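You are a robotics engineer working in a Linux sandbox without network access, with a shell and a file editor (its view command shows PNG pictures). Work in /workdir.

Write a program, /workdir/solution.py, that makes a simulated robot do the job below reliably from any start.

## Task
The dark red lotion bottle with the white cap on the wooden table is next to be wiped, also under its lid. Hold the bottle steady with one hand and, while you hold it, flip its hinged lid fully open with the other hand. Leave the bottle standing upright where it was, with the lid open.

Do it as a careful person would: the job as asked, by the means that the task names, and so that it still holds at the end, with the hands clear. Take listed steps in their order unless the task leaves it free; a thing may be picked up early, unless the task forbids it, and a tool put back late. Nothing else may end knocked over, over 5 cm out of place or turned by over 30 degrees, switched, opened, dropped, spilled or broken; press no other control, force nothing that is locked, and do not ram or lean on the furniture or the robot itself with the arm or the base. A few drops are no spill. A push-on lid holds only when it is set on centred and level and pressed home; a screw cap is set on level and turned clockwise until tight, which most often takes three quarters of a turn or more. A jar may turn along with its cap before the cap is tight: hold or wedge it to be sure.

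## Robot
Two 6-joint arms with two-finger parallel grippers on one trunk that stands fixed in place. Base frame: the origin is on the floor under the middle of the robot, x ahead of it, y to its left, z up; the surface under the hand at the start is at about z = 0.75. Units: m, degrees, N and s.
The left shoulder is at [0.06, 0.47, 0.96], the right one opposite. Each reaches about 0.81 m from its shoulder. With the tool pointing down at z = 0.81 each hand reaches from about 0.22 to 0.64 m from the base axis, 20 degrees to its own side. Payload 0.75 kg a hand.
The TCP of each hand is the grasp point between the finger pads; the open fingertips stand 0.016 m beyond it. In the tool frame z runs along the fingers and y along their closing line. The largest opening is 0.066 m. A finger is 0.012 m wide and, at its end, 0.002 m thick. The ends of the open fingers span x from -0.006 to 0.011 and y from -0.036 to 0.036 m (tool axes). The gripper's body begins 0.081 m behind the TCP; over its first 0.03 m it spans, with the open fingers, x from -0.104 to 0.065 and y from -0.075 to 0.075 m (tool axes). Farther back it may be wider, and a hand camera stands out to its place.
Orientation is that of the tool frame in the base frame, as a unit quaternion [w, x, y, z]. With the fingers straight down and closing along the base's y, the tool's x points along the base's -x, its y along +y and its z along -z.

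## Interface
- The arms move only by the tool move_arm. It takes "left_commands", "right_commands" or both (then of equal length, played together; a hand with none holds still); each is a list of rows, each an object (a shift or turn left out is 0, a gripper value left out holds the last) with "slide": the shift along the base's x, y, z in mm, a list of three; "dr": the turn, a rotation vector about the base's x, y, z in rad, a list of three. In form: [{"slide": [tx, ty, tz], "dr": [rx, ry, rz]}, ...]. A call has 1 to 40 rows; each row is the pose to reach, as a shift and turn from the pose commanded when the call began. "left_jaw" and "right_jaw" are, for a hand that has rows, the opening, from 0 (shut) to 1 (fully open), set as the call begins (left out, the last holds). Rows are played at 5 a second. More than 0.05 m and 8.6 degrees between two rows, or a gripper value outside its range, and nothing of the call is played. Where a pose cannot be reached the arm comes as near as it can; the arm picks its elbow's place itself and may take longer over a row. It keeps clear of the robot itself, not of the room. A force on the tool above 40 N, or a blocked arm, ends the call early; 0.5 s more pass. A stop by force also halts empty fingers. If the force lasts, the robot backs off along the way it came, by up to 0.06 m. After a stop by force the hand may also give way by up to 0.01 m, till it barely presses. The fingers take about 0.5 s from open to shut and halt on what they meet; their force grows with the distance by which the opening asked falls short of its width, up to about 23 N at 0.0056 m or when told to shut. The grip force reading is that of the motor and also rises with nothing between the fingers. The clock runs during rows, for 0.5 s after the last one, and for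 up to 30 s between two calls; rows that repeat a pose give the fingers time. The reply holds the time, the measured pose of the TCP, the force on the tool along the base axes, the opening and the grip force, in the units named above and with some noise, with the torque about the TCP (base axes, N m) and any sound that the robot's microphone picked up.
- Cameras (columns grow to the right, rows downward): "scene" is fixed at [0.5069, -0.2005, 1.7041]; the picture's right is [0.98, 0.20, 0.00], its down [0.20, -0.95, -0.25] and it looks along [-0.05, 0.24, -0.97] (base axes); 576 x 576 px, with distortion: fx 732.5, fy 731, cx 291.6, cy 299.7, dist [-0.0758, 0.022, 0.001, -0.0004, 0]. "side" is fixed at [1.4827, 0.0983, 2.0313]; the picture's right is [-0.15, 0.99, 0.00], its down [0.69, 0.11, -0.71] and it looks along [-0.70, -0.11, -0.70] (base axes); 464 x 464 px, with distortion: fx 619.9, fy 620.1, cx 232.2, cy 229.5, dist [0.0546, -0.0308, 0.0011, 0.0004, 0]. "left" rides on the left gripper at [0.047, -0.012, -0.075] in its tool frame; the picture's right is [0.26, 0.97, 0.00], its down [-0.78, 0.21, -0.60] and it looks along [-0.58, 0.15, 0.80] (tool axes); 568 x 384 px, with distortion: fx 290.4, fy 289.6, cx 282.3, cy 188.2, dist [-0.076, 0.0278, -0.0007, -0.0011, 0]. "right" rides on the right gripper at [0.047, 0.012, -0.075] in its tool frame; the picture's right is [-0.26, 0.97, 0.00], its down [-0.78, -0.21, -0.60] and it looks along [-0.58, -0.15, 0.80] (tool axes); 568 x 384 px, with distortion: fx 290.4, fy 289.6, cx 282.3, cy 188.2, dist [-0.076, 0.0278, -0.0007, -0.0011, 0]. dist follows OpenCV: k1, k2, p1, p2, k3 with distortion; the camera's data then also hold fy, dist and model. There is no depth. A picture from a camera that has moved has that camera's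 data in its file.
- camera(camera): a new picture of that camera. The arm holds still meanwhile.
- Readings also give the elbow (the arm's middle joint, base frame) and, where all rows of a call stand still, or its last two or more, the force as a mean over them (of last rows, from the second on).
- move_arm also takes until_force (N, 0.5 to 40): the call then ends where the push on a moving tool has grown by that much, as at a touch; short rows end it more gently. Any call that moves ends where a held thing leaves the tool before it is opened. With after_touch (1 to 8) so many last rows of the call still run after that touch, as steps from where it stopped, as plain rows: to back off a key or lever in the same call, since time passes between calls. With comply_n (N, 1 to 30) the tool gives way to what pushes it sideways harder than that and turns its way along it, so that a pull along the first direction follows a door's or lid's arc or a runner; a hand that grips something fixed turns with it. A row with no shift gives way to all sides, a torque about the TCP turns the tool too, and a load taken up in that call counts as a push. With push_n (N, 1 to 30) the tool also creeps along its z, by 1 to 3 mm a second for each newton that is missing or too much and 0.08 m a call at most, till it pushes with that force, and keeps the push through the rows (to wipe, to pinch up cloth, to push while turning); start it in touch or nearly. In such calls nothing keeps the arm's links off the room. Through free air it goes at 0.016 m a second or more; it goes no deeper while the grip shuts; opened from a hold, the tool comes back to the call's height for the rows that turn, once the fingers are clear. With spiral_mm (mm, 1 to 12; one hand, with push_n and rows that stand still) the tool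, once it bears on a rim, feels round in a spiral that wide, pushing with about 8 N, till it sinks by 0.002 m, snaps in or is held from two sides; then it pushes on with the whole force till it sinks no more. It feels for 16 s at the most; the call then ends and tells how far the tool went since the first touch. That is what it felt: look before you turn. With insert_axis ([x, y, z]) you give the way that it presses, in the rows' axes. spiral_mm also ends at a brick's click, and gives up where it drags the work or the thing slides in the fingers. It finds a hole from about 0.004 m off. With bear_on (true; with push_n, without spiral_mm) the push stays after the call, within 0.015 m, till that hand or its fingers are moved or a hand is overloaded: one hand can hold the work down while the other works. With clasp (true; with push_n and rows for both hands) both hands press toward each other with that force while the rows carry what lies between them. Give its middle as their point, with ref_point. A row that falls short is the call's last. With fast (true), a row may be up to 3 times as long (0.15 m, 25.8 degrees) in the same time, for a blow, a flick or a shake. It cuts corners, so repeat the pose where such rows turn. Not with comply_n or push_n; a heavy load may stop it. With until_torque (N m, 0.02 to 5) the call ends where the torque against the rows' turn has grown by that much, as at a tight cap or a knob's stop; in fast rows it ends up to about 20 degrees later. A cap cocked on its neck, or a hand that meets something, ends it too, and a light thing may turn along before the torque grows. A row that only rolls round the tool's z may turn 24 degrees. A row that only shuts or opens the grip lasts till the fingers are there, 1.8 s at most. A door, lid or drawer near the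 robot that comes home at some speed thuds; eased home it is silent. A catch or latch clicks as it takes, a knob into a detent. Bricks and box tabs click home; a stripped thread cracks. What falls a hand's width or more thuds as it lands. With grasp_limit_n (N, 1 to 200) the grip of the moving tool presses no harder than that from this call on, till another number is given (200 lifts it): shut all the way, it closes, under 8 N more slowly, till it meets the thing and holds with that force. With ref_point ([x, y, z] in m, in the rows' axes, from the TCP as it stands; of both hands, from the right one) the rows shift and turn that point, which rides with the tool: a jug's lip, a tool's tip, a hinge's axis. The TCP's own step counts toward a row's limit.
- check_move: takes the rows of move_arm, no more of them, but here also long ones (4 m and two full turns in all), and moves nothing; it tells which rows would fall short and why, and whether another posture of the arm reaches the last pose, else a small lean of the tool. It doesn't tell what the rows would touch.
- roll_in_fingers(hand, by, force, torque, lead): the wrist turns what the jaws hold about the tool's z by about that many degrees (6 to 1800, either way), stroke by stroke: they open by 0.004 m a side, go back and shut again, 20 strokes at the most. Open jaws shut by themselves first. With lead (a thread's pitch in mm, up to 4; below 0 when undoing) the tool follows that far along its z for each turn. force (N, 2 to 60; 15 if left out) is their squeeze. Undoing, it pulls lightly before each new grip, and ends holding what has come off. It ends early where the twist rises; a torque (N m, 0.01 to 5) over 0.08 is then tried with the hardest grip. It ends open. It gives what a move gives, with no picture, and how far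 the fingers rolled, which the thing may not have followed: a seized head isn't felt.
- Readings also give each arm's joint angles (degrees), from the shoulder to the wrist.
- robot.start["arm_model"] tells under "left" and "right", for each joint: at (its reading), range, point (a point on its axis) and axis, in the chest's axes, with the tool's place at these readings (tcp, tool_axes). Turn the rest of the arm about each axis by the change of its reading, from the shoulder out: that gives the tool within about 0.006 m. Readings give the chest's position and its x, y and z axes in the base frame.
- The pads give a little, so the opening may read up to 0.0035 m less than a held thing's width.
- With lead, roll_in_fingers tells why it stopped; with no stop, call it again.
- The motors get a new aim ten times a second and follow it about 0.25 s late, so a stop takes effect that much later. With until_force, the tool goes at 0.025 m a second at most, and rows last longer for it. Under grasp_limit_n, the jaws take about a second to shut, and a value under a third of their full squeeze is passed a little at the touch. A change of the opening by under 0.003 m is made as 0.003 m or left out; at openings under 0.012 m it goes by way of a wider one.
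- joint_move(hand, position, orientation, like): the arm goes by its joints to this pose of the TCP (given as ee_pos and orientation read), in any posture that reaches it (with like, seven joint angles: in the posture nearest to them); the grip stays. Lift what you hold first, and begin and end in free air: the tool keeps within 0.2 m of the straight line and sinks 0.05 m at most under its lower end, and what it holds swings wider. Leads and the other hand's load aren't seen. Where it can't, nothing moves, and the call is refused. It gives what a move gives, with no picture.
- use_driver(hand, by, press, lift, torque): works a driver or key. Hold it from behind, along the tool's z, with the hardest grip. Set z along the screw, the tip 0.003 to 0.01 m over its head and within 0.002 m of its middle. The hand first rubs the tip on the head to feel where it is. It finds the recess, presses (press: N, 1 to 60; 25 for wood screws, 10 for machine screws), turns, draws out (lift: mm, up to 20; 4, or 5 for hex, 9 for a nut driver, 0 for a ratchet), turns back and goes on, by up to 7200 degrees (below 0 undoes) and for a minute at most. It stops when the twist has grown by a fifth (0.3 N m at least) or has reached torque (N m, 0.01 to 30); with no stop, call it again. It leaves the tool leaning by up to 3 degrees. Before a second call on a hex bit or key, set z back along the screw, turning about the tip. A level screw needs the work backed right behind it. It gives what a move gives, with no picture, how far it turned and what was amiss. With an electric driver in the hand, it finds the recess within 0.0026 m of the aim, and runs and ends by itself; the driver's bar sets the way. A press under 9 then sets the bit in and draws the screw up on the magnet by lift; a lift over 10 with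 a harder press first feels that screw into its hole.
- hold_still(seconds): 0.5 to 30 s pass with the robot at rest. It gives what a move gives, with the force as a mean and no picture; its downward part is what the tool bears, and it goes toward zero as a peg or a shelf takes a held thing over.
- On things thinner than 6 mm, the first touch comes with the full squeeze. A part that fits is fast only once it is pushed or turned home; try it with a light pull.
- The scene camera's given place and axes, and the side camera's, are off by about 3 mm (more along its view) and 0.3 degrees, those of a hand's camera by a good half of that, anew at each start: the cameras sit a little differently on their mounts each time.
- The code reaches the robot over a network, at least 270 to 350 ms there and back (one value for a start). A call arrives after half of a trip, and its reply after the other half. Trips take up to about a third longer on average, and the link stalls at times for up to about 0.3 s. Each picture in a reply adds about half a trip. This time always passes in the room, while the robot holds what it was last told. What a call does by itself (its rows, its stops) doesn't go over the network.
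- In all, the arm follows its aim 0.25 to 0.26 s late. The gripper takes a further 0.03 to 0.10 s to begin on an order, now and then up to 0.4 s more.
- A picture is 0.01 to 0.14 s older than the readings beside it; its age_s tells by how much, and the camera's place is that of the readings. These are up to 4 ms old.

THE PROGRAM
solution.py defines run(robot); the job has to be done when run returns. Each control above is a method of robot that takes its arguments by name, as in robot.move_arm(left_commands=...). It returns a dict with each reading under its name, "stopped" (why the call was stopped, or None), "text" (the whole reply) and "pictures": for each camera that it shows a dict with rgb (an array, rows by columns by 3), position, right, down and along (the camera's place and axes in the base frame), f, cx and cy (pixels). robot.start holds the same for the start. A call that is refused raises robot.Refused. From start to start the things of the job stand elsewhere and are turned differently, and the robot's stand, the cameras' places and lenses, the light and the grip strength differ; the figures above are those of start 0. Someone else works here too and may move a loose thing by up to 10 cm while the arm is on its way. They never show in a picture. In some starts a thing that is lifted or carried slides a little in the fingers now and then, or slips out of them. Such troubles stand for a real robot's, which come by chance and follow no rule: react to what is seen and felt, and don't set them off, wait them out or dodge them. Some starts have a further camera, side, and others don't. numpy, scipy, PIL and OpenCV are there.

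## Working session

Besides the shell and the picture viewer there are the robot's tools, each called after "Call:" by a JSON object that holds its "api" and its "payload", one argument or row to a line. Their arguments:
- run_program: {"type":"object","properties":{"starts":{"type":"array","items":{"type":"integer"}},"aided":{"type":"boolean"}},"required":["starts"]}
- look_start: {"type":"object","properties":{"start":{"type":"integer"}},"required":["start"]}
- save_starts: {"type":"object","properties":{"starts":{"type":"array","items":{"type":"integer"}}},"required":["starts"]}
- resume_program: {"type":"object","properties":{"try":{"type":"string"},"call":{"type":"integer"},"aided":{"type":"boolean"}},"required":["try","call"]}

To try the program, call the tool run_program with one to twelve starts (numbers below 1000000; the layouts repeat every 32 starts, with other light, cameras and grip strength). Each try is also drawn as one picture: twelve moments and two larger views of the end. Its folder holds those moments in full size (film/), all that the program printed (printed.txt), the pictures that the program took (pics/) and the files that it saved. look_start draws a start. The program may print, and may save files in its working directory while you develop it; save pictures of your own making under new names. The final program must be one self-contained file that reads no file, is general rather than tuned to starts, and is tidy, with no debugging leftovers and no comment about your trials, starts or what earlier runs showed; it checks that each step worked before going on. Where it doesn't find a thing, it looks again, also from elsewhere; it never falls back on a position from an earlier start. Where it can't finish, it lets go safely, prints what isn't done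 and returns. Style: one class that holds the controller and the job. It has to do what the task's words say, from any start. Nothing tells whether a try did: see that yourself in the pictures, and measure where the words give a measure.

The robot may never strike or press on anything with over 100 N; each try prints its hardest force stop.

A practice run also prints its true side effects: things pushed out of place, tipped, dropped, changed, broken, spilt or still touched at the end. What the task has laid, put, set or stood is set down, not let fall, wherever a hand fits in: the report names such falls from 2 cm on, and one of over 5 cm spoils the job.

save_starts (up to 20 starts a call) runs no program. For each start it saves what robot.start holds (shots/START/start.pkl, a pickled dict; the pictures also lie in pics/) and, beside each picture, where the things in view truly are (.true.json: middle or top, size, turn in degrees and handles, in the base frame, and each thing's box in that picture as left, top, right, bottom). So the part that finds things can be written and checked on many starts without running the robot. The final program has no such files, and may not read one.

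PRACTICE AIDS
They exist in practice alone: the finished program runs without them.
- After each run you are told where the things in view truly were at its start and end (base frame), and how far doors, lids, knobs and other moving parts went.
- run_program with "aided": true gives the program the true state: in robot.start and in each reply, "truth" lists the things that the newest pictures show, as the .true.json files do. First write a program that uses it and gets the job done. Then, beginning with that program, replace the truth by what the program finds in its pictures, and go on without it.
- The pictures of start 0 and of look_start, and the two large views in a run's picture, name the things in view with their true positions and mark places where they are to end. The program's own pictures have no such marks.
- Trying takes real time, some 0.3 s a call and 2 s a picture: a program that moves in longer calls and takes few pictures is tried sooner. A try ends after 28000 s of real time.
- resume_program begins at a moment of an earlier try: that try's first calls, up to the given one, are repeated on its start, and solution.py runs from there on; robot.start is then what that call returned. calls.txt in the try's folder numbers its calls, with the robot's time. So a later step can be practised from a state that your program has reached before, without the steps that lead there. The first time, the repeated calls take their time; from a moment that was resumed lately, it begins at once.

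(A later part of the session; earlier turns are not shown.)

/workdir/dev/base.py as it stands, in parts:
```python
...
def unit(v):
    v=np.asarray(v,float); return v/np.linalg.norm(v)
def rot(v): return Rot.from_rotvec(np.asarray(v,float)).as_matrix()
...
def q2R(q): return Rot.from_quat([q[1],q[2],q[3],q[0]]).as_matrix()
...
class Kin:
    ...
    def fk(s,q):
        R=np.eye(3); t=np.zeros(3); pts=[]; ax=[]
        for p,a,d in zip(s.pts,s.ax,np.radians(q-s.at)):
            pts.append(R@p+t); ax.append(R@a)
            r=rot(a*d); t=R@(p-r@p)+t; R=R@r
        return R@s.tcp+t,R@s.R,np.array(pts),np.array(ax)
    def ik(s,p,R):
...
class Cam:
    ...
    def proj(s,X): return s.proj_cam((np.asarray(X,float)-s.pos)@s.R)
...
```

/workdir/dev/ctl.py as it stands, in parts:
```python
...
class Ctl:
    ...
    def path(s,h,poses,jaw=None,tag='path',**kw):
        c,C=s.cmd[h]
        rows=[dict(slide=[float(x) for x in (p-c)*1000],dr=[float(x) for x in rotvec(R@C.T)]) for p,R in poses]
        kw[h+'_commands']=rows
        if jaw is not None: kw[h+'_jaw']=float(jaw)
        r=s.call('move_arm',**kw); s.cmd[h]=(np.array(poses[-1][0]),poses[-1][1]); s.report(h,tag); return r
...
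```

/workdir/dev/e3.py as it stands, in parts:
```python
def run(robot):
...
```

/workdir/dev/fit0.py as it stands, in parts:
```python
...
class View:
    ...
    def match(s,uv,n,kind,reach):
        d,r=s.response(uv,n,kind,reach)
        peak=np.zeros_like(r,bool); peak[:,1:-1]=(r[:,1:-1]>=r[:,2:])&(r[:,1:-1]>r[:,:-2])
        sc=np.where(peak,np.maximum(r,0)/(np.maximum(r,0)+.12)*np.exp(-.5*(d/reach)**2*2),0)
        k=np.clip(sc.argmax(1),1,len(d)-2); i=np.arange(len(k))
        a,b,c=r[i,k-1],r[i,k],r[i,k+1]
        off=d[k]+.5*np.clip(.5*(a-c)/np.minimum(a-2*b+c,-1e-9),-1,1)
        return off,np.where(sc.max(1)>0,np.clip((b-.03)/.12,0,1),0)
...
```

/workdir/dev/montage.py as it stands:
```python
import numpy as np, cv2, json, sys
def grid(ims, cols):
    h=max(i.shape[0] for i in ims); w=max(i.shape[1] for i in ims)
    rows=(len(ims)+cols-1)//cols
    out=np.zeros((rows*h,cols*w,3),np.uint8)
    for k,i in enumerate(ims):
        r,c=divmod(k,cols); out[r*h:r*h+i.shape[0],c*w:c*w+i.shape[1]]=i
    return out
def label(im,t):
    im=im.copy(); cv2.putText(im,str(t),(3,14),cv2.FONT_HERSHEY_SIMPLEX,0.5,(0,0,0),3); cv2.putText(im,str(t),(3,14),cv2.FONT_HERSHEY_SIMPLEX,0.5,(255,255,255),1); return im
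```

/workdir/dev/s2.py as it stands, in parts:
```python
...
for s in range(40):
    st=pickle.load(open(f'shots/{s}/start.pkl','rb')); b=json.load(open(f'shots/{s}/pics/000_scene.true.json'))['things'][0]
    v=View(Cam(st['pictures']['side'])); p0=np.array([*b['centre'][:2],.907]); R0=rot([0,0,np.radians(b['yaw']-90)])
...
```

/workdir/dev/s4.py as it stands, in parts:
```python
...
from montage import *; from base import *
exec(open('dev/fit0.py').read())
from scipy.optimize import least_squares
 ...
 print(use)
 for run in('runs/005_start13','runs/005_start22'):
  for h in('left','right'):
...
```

```bash
cd /workdir; cat > dev/f1.py <<'EOF'
import sys; sys.path.insert(0,'dev')
from montage import *; from base import *
log=pickle.load(open('runs/005_start13/log.pkl','rb'))
ims=[]
for i,h in((59,'left'),(65,'left'),(127,'right')):
    im=log[i][2]['pictures'][h]['rgb'][:,:,::-1].astype(np.float32)
    im=(255*(im/255)**.5).astype(np.uint8)
    im=cv2.resize(im[80:200,140:430],None,fx=4,fy=4,interpolation=cv2.INTER_CUBIC)
    cam=Cam(log[i][2]['pictures'][h]); r=log[i-1][2]; tp=np.array(r[h+'_ee_pos']); tR=q2R(r[h+'_orientation']); w=r[h+'_width']
    print(tR.T@(cam.pos-tp),(tR.T@cam.R).T,w)
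    for sy in(-1,1):
        for P in([.011,0,.016],[-.006,0,.016],[0,0,0],[0,0,.016]):
            u=(cam.proj(tp+tR@(np.array(P)+[0,sy*w/2,0]))-[140,80]+.5)*4
            cv2.circle(im,tuple(int(a) for a in u),3,(0,255,0),-1)
    ims.append(im)
cv2.imwrite('v/a.png',grid(ims,1))
EOF
python3 dev/f1.py
```

```text
[ 0.04690209 -0.01218931 -0.07510789] [[ 2.55457137e-01  9.66820365e-01 -1.82397924e-04]
 [-7.75933449e-01  2.04907679e-01 -5.96607179e-01]
 [-5.76774596e-01  1.52549091e-01  8.02533389e-01]] 0.0659
[ 0.04696278 -0.01202457 -0.07529015] [[ 2.56212769e-01  9.66620400e-01  1.41044146e-04]
 [-7.75783880e-01  2.05716610e-01 -5.96523300e-01]
 [-5.76640606e-01  1.52727467e-01  8.02595746e-01]] 0.0169
[ 0.04684719  0.0125171  -0.0759477 ] [[-0.25633481  0.96658749 -0.00104198]
 [-0.77612501 -0.20646728 -0.59581979]
 [-0.5761271  -0.15192065  0.80311748]] 0.0659
```

View /workdir/v/a.png

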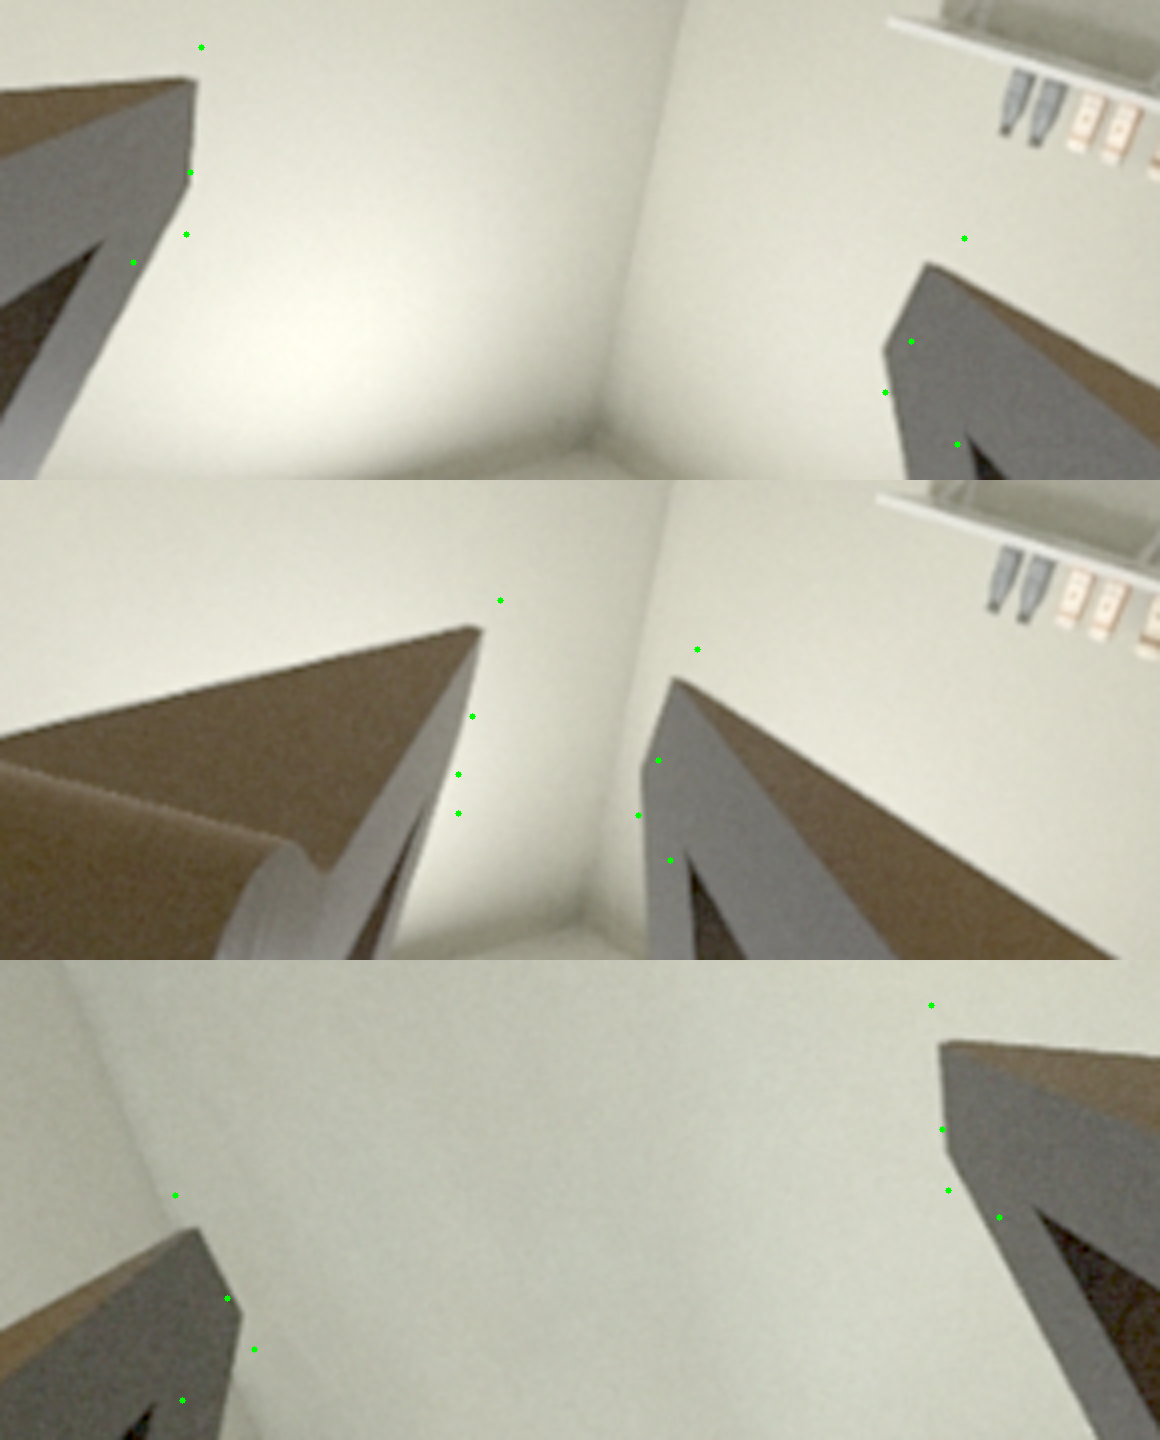

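```bash
cd /workdir; cat > dev/f2.py <<'EOF'
import sys; sys.path.insert(0,'dev')
from montage import *; from base import *
exec(open('dev/fit0.py').read())
np.set_printoptions(precision=2,suppress=True,linewidth=170)
def segs(g,w):
    xa,xb,zt,sb,t0,k,sa,y0=g; P=[];T=[]
    for s in(-1,1):
        y=s*(w/2+y0)
        for a,b,n in(([xa-1.5,y,zt],[xb+1.5,y,zt],10),([xb-2*sb,y,zt-2],[xb-30*sb,y,zt-30],14),([xa+2*sa,y+s*(t0+2*k),zt-2],[xa+25*sa,y+s*(t0+25*k),zt-25],14)):
            P.append(np.linspace(a,b,n)); T.append(np.tile(unit(np.subtract(b,a)),(n,1)))
    return np.concatenate(P)/1000,np.concatenate(T)
groups=[]
def mk(pic,r,h):
    cam=Cam(pic); tp=np.array(r[h+'_ee_pos']); tR=q2R(r[h+'_orientation']); cam.pos=tR.T@(cam.pos-tp); cam.R=tR.T@cam.R
    return View(cam),r[h+'_width']*1000
for s in range(40):
    st=pickle.load(open(f'shots/{s}/start.pkl','rb'))
    for h in('left','right'): groups.append(dict(n=f'{s}{h[0]}',vs=[mk(st['pictures'][h],st,h)],o=np.zeros(3)))
for run in('runs/005_start13','runs/005_start22'):
    log=pickle.load(open(run+'/log.pkl','rb'))
    for h,idx in(('left',(59,61,63,69)),('right',(127,129,131,137))):
        groups.append(dict(n=run[-2:]+h[0]+'*',vs=[mk(log[i][2]['pictures'][h],log[i-1][2],h) for i in idx],o=np.zeros(3)))
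g=np.array([8.5,-1.5,15.5,.25,1.2,.3,.2,0]); 
for it,reach in enumerate((10,8,6,4,3,3,2,2,2)):
    H=np.diag(1/np.array([3,3,3,.2,1,.2,.2,1])**2)*1.; b=np.zeros(8); rs=[]
    for G in groups:
      for sub in range(2):
        A=[];y=[];W=[]
        for v,w in G['vs']:
            P,T=segs(g,w); P=P+G['o']; uv=v.cam.proj(P); t=v.cam.proj(P+T*1e-4)-uv; t/=np.linalg.norm(t,axis=1,keepdims=True); n=t[:,::-1]*[1,-1]
            off,conf=v.match(uv,n,np.zeros(len(P),int),reach)
            Jo=np.stack([((v.cam.proj(P+e*1e-5)-uv)*n).sum(1)/1e-2 for e in np.eye(3)],1)
            Jg=np.stack([((v.cam.proj(segs(g+e*1e-3,w)[0]+G['o'])-uv)*n).sum(1)/1e-3 for e in np.eye(8)],1)
            A.append(np.hstack([Jo,Jg])); y.append(off); W.append(conf/(1+(off/(reach*.3))**2))
        A=np.vstack(A);y=np.concatenate(y);W=np.concatenate(W); N=A.T@(A*W[:,None]); r=A.T@(W*y)
        N[:3,:3]+=np.eye(3)/1.5**2; r[:3]-=G['o']*1000/1.5**2; Ai=np.linalg.inv(N[:3,:3])
        if sub==0: G['o']=G['o']+Ai@r[:3]/1000
      H+=N[3:,3:]-N[3:,:3]@Ai@N[:3,3:]; b+=r[3:]-N[3:,:3]@Ai@r[:3]; G['rms']=np.median(np.abs(y))
    g=g+np.linalg.solve(H,b); print(g,np.mean([G['rms'] for G in groups]))
O=np.array([G['o'] for G in groups])*1000
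print('L',O[0:80:2].mean(0),O[0:80:2].std(0),'R',O[1:80:2].mean(0),O[1:80:2].std(0),np.abs(O).max(0))
for G in groups:
    if G['n'][:2] in('13','22') or G['rms']>.4: print(G['n'],G['o']*1000,G['rms'])
print(np.array([G['vs'][0][0].cam.pos for G in groups[:8]])*1000)
EOF
python3 dev/f2.py
```

```text
[ 7.64 -2.19 17.19  0.19  1.59  0.38  0.2   0.36] 1.1999418863512499
[ 7.52 -2.37 17.54  0.19  1.71  0.42  0.2   0.46] 0.6934598288599296
[ 7.51 -2.35 17.52  0.19  1.83  0.42  0.21  0.44] 0.48694406581316363
[ 7.57 -2.21 17.31  0.19  1.98  0.42  0.21  0.36] 0.41289815835175214
[ 7.6  -2.03 17.09  0.2   2.25  0.42  0.21  0.27] 0.36302468414041433
[ 7.61 -1.91 16.96  0.21  2.46  0.42  0.21  0.2 ] 0.3030923154825966
[ 7.66 -1.82 16.74  0.21  2.66  0.42  0.21  0.11] 0.252839681537201
[ 7.7  -1.77 16.59  0.21  2.76  0.42  0.21  0.06] 0.21824719173101975
[ 7.71 -1.75 16.54  0.21  2.8   0.42  0.21  0.04] 0.21121015444043137
L [-0.32 -0.05  0.31] [1.48 1.   2.  ] R [ 0.35 -0.15 -0.31] [1.32 1.08 1.71] [3.37 2.45 5.21]
4l [ 2.29 -0.18 -0.28] 0.8130049854516983
8l [ 1.06 -0.65 -1.25] 0.9282634109258652
13l [-1.52 -0.94  2.59] 0.10954825952649117
13r [0.03 0.2  0.54] 0.16629315167665482
22l [-0.73 -0.4   1.59] 0.15127501636743546
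22r [ 0.13  0.14 -2.74] 0.4051397815346718
27r [ 2.4   0.33 -2.33] 0.6956215500831604
13l* [-1.48 -0.68  2.81] 0.28046489506959915
13r* [-0.46  0.37  0.55] 0.28006429970264435
22l* [-0.32 -0.2   1.62] 0.472808875143528
22r* [ 0.47  0.29 -3.65] 0.49080677703022957
[[ 46.85 -12.6  -75.28]
 [ 47.43  12.74 -75.29]
 [ 47.38 -12.24 -75.65]
 [ 46.98  12.34 -75.65]
 [ 47.25 -11.74 -75.44]
 [ 47.18  12.14 -75.45]
 [ 47.01 -11.89 -75.67]
 [ 47.23  12.14 -75.69]]
```

```bash
cd /workdir; cat >> dev/f2.py <<'EOF'
res=[];ims=[]
for G in groups:
    for v,w in G['vs']:
        P,T=segs(g,w); P=P+G['o']; uv=v.cam.proj(P); t=v.cam.proj(P+T*1e-4)-uv; t/=np.linalg.norm(t,axis=1,keepdims=True); n=t[:,::-1]*[1,-1]
        off,conf=v.match(uv,n,np.zeros(len(P),int),3)
        if G['n'][-1]=='l': res.append(off)
        if G['n'] in('4l','27r') or (G['n']=='22r*' and w<40):
            im=(255*(v.cam.rgb[:,:,::-1]/255)**.5).astype(np.uint8); im=cv2.resize(im[80:220,100:470],None,fx=3,fy=3,interpolation=cv2.INTER_CUBIC)
            for u in (uv-[100,80]+.5)*3-.5: cv2.circle(im,tuple(int(round(a*4)) for a in u),5,(0,255,0),-1,cv2.LINE_AA,2)
            ims.append(im)
print(np.median(res,0).reshape(2,-1)); cv2.imwrite('v/a.png',grid(ims,1))
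EOF
sed -i 's/(10,8,6,4,3,3,2,2,2)/(10,8,6,6,6,5,5,4,4,4,3,3,3,3,3,2,2,2)/; s/g=np.array(\[8.5,-1.5,15.5,.25,1.2,.3,.2,0\])/g=np.array([7.7,-1.7,16.4,.21,2.8,.42,.21,0])/' dev/f2.py; python3 dev/f2.py | grep -v "^ *\[\[* 4[67]" | tail -20
```

```text
[ 7.68 -1.77 16.76  0.21  2.67  0.42  0.21  0.13] 0.23505588003345543
[ 7.72 -1.72 16.61  0.21  2.78  0.42  0.21  0.07] 0.22168002747570253
[ 7.74 -1.7  16.53  0.21  2.84  0.42  0.21  0.04] 0.20787122215066725
[ 7.75 -1.69 16.5   0.21  2.85  0.42  0.21  0.03] 0.20423401489166454
L [-0.32 -0.08  0.33] [1.53 1.03 1.91] R [ 0.36 -0.09 -0.34] [1.39 1.02 1.94] [3.41 2.29 7.15]
1r [ 2.76 -0.56 -7.15] 0.5249017956666648
4l [ 2.36 -0.21 -0.24] 0.7000575885176659
13l [-1.57 -0.94  2.6 ] 0.11352944001555443
13r [-0.02  0.2   0.55] 0.17023450136184692
22l [-0.77 -0.4   1.6 ] 0.1342863291501999
22r [ 0.08  0.14 -2.76] 0.39394906163215637
27r [ 2.87  0.71 -0.7 ] 0.9352313261479139
13l* [-1.52 -0.69  2.8 ] 0.28760096430778503
13r* [-0.5   0.38  0.54] 0.3054284453392029
22l* [-0.39 -0.2   1.59] 0.46365923807024956
22r* [ 0.42  0.3  -3.65] 0.47576434444636106
[[ 0.11  0.1   0.13  0.16  0.2   0.2   0.22  0.2   0.21  0.25  0.04 -0.22 -0.51 -0.82 -1.1  -1.41 -1.75 -2.11 -2.5  -2.1  -0.79 -0.68 -0.4   0.35 -0.12 -0.09 -0.08
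  -0.07 -0.02 -0.09 -0.07 -0.05 -0.05 -0.09 -0.1  -0.05 -0.06 -0.02]
 [ 0.07  0.02  0.04  0.04  0.05  0.06  0.02  0.07  0.08  0.04 -0.23 -0.2  -0.15 -0.12 -0.09 -0.1  -0.08 -0.08 -0.02  0.03  0.06  0.05  0.06  0.12 -0.07 -0.09 -0.1
  -0.1  -0.06 -0.08 -0.08 -0.1  -0.08 -0.06 -0.07 -0.08 -0.11 -0.1 ]]
```

View /workdir/v/a.png

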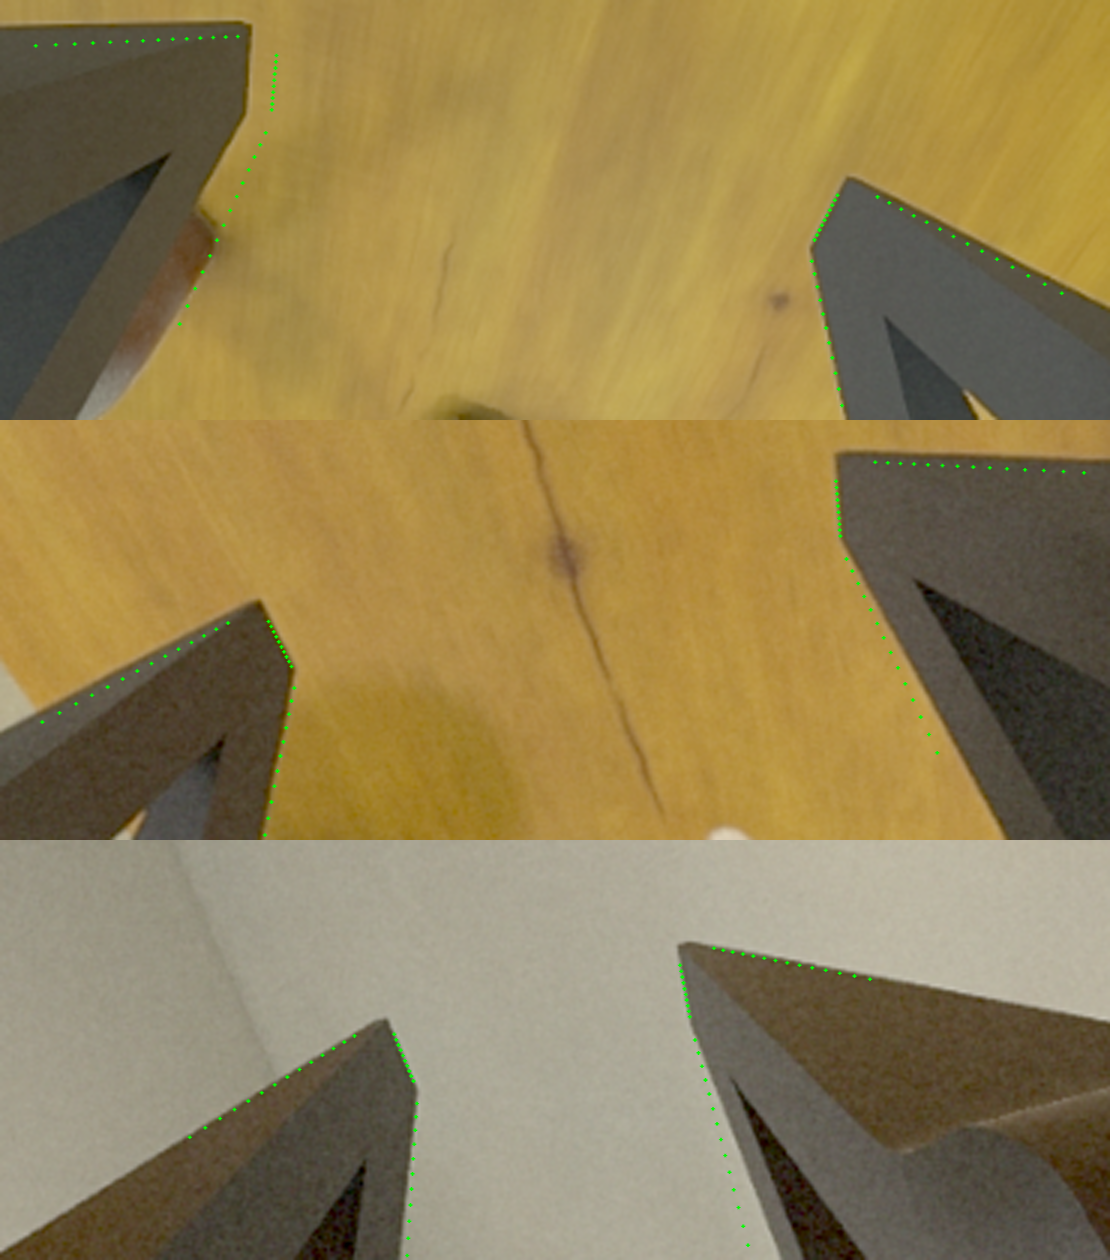

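```bash
cd /workdir; cat > dev/f3.py <<'EOF'
exec(open('dev/f2.py').read().split("g=np.array([7.7")[0])
def segs(g,w):
    xa,xb,zt,sb,t0,k,sa,y0,ki=g; P=[];T=[];O=[]
    for s in(-1,1):
        y=s*(w/2+y0)
        for a,b,n in(([xa-1.5,y,zt],[xb+1.5,y,zt],10),([xb-2*sb,y+s*2*ki,zt-2],[xb-30*sb,y+s*30*ki,zt-30],14),([xa+2*sa,y+s*(t0+2*k),zt-2],[xa+25*sa,y+s*(t0+25*k),zt-25],14)):
            P.append(np.linspace(a,b,n)); T.append(np.tile(unit(np.subtract(b,a)),(n,1))); O.append(np.tile([3,y+s*2,0],(n,1)))
    return np.concatenate(P)/1000,np.concatenate(T),np.concatenate(O)/1000
def lines(v,g,w,o):
    P,T,O=segs(g,w); P=P+o; uv=v.cam.proj(P); t=v.cam.proj(P+T*1e-4)-uv; t/=np.linalg.norm(t,axis=1,keepdims=True); n=t[:,::-1]*[1,-1]
    n*=np.sign(((uv-v.cam.proj(O+o))*n).sum(1))[:,None]; return P,uv,n
g=np.array([7.7,-1.7,16.4,.21,2.,.42,.21,0,0.02]); NG=9
grid3=np.stack(np.meshgrid(*[np.arange(-a,a+.01,.5) for a in(5,4,7)],indexing='ij'),-1).reshape(-1,3)
for it,reach in enumerate((5,4,4,3,3,3,3,2,2,2,2,2)):
    H=np.diag(1/np.array([3,3,3,.2,1,.2,.2,1,.2])**2)*1.; b=np.zeros(NG); rs=[]
    for G in groups:
      if it in(0,3,6):
        v,w=G['vs'][0]; P,uv,n=lines(v,g,w,np.zeros(3)); d=np.arange(-40,40.1,.5)
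        q=(uv[:,None]+n[:,None]*d[None,:,None]).astype(np.float32); pr=cv2.remap(v.L.mean(2),q[...,0],q[...,1],cv2.INTER_LINEAR)
        e=np.zeros_like(pr); e[:,3:-3]=np.tanh((pr[:,6:]-pr[:,:-6])/.5)
        sh=((v.cam.proj(P[None]+grid3[:,None]/1000)-uv)*n).sum(2)
        sc=e[np.arange(len(P)),np.clip(np.round(sh*2).astype(int)+80,0,160)].mean(1); G['o']=grid3[sc.argmax()]/1000; G['sc']=sc.max()
      for sub in range(3):
        A=[];y=[];W=[]
        for v,w in G['vs']:
            P,uv,n=lines(v,g,w,G['o'])
            off,conf=v.match(uv,n,np.zeros(len(P),int),reach)
            Jo=np.stack([((v.cam.proj(P+e*1e-5)-uv)*n).sum(1)/1e-2 for e in np.eye(3)],1)
            Jg=np.stack([((v.cam.proj(segs(g+e*1e-3,w)[0]+G['o'])-uv)*n).sum(1)/1e-3 for e in np.eye(NG)],1)
            A.append(np.hstack([Jo,Jg])); y.append(off); W.append(conf/(1+(off/(reach*.3))**2))
        A=np.vstack(A);y=np.concatenate(y);W=np.concatenate(W); N=A.T@(A*W[:,None]); r=A.T@(W*y)
        N[:3,:3]+=np.eye(3)/1.5**2; r[:3]-=G['o']*1000/1.5**2; Ai=np.linalg.inv(N[:3,:3])
        if sub<2: G['o']=G['o']+Ai@r[:3]/1000
      H+=N[3:,3:]-N[3:,:3]@Ai@N[:3,3:]; b+=r[3:]-N[3:,:3]@Ai@r[:3]; G['rms']=np.median(np.abs(y)); G['back']=(Ai,N[:3,3:])
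    dg=np.linalg.solve(H,b); g=g+dg
    for G in groups: G['o']=G['o']-G['back'][0]@G['back'][1]@dg/1000
    print(np.round(g,3).tolist(),np.mean([G['rms'] for G in groups]))
O=np.array([G['o'] for G in groups])*1000
print('L',O[0:80:2].mean(0),O[0:80:2].std(0),'R',O[1:80:2].mean(0),O[1:80:2].std(0),np.abs(O).max(0),min(G['sc'] for G in groups))
for G in groups:
    if G['n'][:2] in('13','22') or G['rms']>.25: print(G['n'],G['o']*1000,G['rms'])
EOF
python3 dev/f3.py
```

```text
[7.9, -1.599, 16.093, 0.326, 3.015, 0.424, 0.204, -0.128, 0.081] 0.431173503028038
[7.825, -1.69, 16.238, 0.357, 3.074, 0.422, 0.204, -0.077, 0.097] 0.15271907597170434
[7.791, -1.732, 16.315, 0.36, 3.086, 0.421, 0.204, -0.051, 0.099] 0.1298188532403271
[7.785, -1.743, 16.334, 0.36, 3.079, 0.42, 0.205, -0.044, 0.099] 0.12922890815839527
[7.788, -1.741, 16.331, 0.36, 3.072, 0.42, 0.205, -0.045, 0.099] 0.12880765932190807
[7.789, -1.74, 16.331, 0.36, 3.071, 0.421, 0.205, -0.046, 0.099] 0.12815530995084418
[7.785, -1.744, 16.337, 0.36, 3.076, 0.42, 0.205, -0.043, 0.099] 0.12916075707679348
[7.795, -1.737, 16.328, 0.36, 3.052, 0.42, 0.205, -0.046, 0.099] 0.12740090726479789
[7.799, -1.734, 16.323, 0.36, 3.045, 0.42, 0.205, -0.048, 0.099] 0.12655216408893466
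[7.799, -1.734, 16.322, 0.36, 3.045, 0.42, 0.205, -0.048, 0.099] 0.12647482111407
[7.799, -1.734, 16.322, 0.36, 3.044, 0.421, 0.205, -0.048, 0.099] 0.12631638107788085
[7.798, -1.734, 16.322, 0.36, 3.05, 0.42, 0.205, -0.048, 0.099] 0.1266584134206087
L [-0.28 -0.1   0.23] [1.67 1.08 2.03] R [ 0.33 -0.16 -0.26] [1.4  1.14 1.66] [4.58 3.33 4.35] 0.67273635
4r [ 0.05 -1.48 -3.7 ] 0.2672998383641243
13l [-1.61 -0.93  2.64] 0.07008469104766846
13r [-0.04  0.19  0.54] 0.13407789170742035
19r [-0.95  0.92  1.72] 0.3040686324238777
22l [-0.77 -0.4   1.54] 0.08323021233081818
22r [ 0.15  0.15 -2.99] 0.29850074648857117
13l* [-1.55 -0.7   2.79] 0.20875149220228195
13r* [-0.55  0.4   0.57] 0.22660181671380997
22l* [-0.44 -0.27  1.48] 0.4898849776946008
22r* [ 0.43  0.33 -3.73] 0.3315963000059128
```

```bash
cd /workdir; cat > dev/j1.py <<'EOF'
import sys; sys.path.insert(0,'dev')
from base import *
np.set_printoptions(precision=2,suppress=True,linewidth=170,floatmode='fixed',sign=' ')
for run in('runs/005_start13','runs/005_start22'):
  log=pickle.load(open(run+'/log.pkl','rb'))
  for h in('left','right'):
    K=Kin(log[0][2],h); cmd=None; rows=[]; qp=None
    for n,kw,r in log:
        if n=='joint_move' and kw['hand']==h: cmd=(np.array(kw['position']),q2R(kw['orientation']))
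        elif n=='move_arm' and h+'_commands' in kw and cmd is not None:
            w=kw[h+'_commands'][-1]; cmd=(cmd[0]+np.array(w['slide'])/1000,rot(w['dr'])@cmd[1])
        else: continue
        q=np.array(r[h+'_joint angles'])[Kin.J]; qc=min(K.ik(*cmd),key=lambda x:np.abs(x-q).sum())
        p,R,pts,ax=K.fk(q)
        g=lambda j,ms:sum(m*np.cross(c-pts[j],[0,0,-9.81])@ax[j] for m,c in ms)
        hand=(0.75,pts[4]+R[:,2]*.08); fore=(.85,pts[2]*.45+pts[4]*.55); up=(.8,pts[1]*.3+pts[2]*.7)
        tg=[0,g(1,[hand,fore,up]),g(2,[hand,fore]),g(3,[hand]),g(4,[hand]),0]
        if qp is not None and n=='move_arm': rows.append((q-qc,q-qp,tg))
        qp=q
    E,D,G=[np.array(x) for x in zip(*rows)]; print(run[-2:],h)
    for j in range(6):
        m=np.abs(D[:,j])>1.5; s=np.sign(D[m,j]); A=np.column_stack([G[m,j],-s,-s*np.abs(G[m,j])]+([np.ones(m.sum())] if j in(1,2) else []))
        x=np.linalg.lstsq(A,E[m,j],rcond=None)[0]; x2=np.linalg.lstsq(A[:,:2],E[m,j],rcond=None)[0]
        print('  ',j,m.sum(),'G',np.array([G[m,j].min(),G[m,j].max()]),'full',x,'%.2f'%np.std(A@x-E[m,j]),'simple',x2,'%.2f'%np.std(A[:,:2]@x2-E[m,j]))
EOF
python3 dev/j1.py
```

```text
13 left
   0 12 G [ 0.00  0.00] full [ 0.00  0.16  0.00] 0.10 simple [ 0.00  0.16] 0.10
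   1 24 G [ 5.72  8.78] full [ 0.03  0.13  0.13  1.23] 0.14 simple [ 0.18  1.24] 0.16
   2 25 G [ 2.50  3.90] full [ 0.20  0.14  0.08 -0.35] 0.21 simple [ 0.10  0.42] 0.22
   3 16 G [-0.40  0.40] full [ 0.69  0.45 -0.77] 0.15 simple [ 0.73  0.20] 0.15
   4 25 G [-0.46  0.59] full [ 0.33 -0.00  0.67] 0.18 simple [ 0.42  0.21] 0.20
   5 18 G [ 0.00  0.00] full [ 0.00  0.25  0.00] 0.19 simple [ 0.00  0.25] 0.19
13 right
   0 12 G [ 0.00  0.00] full [ 0.00  0.17  0.00] 0.11 simple [ 0.00  0.17] 0.11
   1 24 G [ 4.78  7.94] full [ 0.18  1.26 -0.00  0.11] 0.14 simple [ 0.20  1.25] 0.14
   2 24 G [ 2.24  3.84] full [ 0.06  0.32  0.03  0.07] 0.16 simple [ 0.08  0.43] 0.17
   3 16 G [-0.40  0.40] full [ 1.26  0.02  0.44] 0.09 simple [ 1.24  0.16] 0.09
   4 25 G [-0.48  0.59] full [ 0.22  0.23  0.27] 0.21 simple [ 0.26  0.32] 0.21
   5 16 G [ 0.00  0.00] full [ 0.00  0.21  0.00] 0.19 simple [ 0.00  0.21] 0.19
22 left
   0 12 G [ 0.00  0.00] full [ 0.00  0.13  0.00] 0.20 simple [ 0.00  0.13] 0.20
   1 24 G [ 4.64  7.81] full [ 0.16  1.47 -0.06  0.18] 0.16 simple [ 0.19  1.08] 0.17
   2 24 G [ 2.21  3.83] full [ 0.01  0.37  0.03  0.33] 0.25 simple [ 0.11  0.48] 0.26
   3 14 G [-0.40  0.40] full [-0.13  2.02 -5.21] 0.18 simple [ 0.31  0.37] 0.24
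   4 24 G [-0.49  0.59] full [ 0.35  0.44 -0.68] 0.13 simple [ 0.24  0.23] 0.18
   5 16 G [ 0.00  0.00] full [ 0.00  0.22  0.00] 0.37 simple [ 0.00  0.22] 0.37
22 right
   0 12 G [ 0.00  0.00] full [ 0.00  0.14  0.00] 0.08 simple [ 0.00  0.14] 0.08
   1 24 G [ 5.94  9.03] full [ 0.15  0.11  0.14  0.37] 0.22 simple [ 0.19  1.23] 0.23
   2 25 G [ 2.55  3.91] full [-0.02 -0.08  0.20  0.50] 0.35 simple [ 0.12  0.62] 0.37
   3 16 G [-0.39  0.39] full [ 0.80 -0.84  3.00] 0.22 simple [ 0.66  0.01] 0.40
   4 25 G [-0.45  0.59] full [ 0.12  0.35 -0.25] 0.26 simple [ 0.08  0.27] 0.26
   5 18 G [ 0.00  0.00] full [ 0.00  0.04  0.00] 0.42 simple [ 0.00  0.04] 0.42
```

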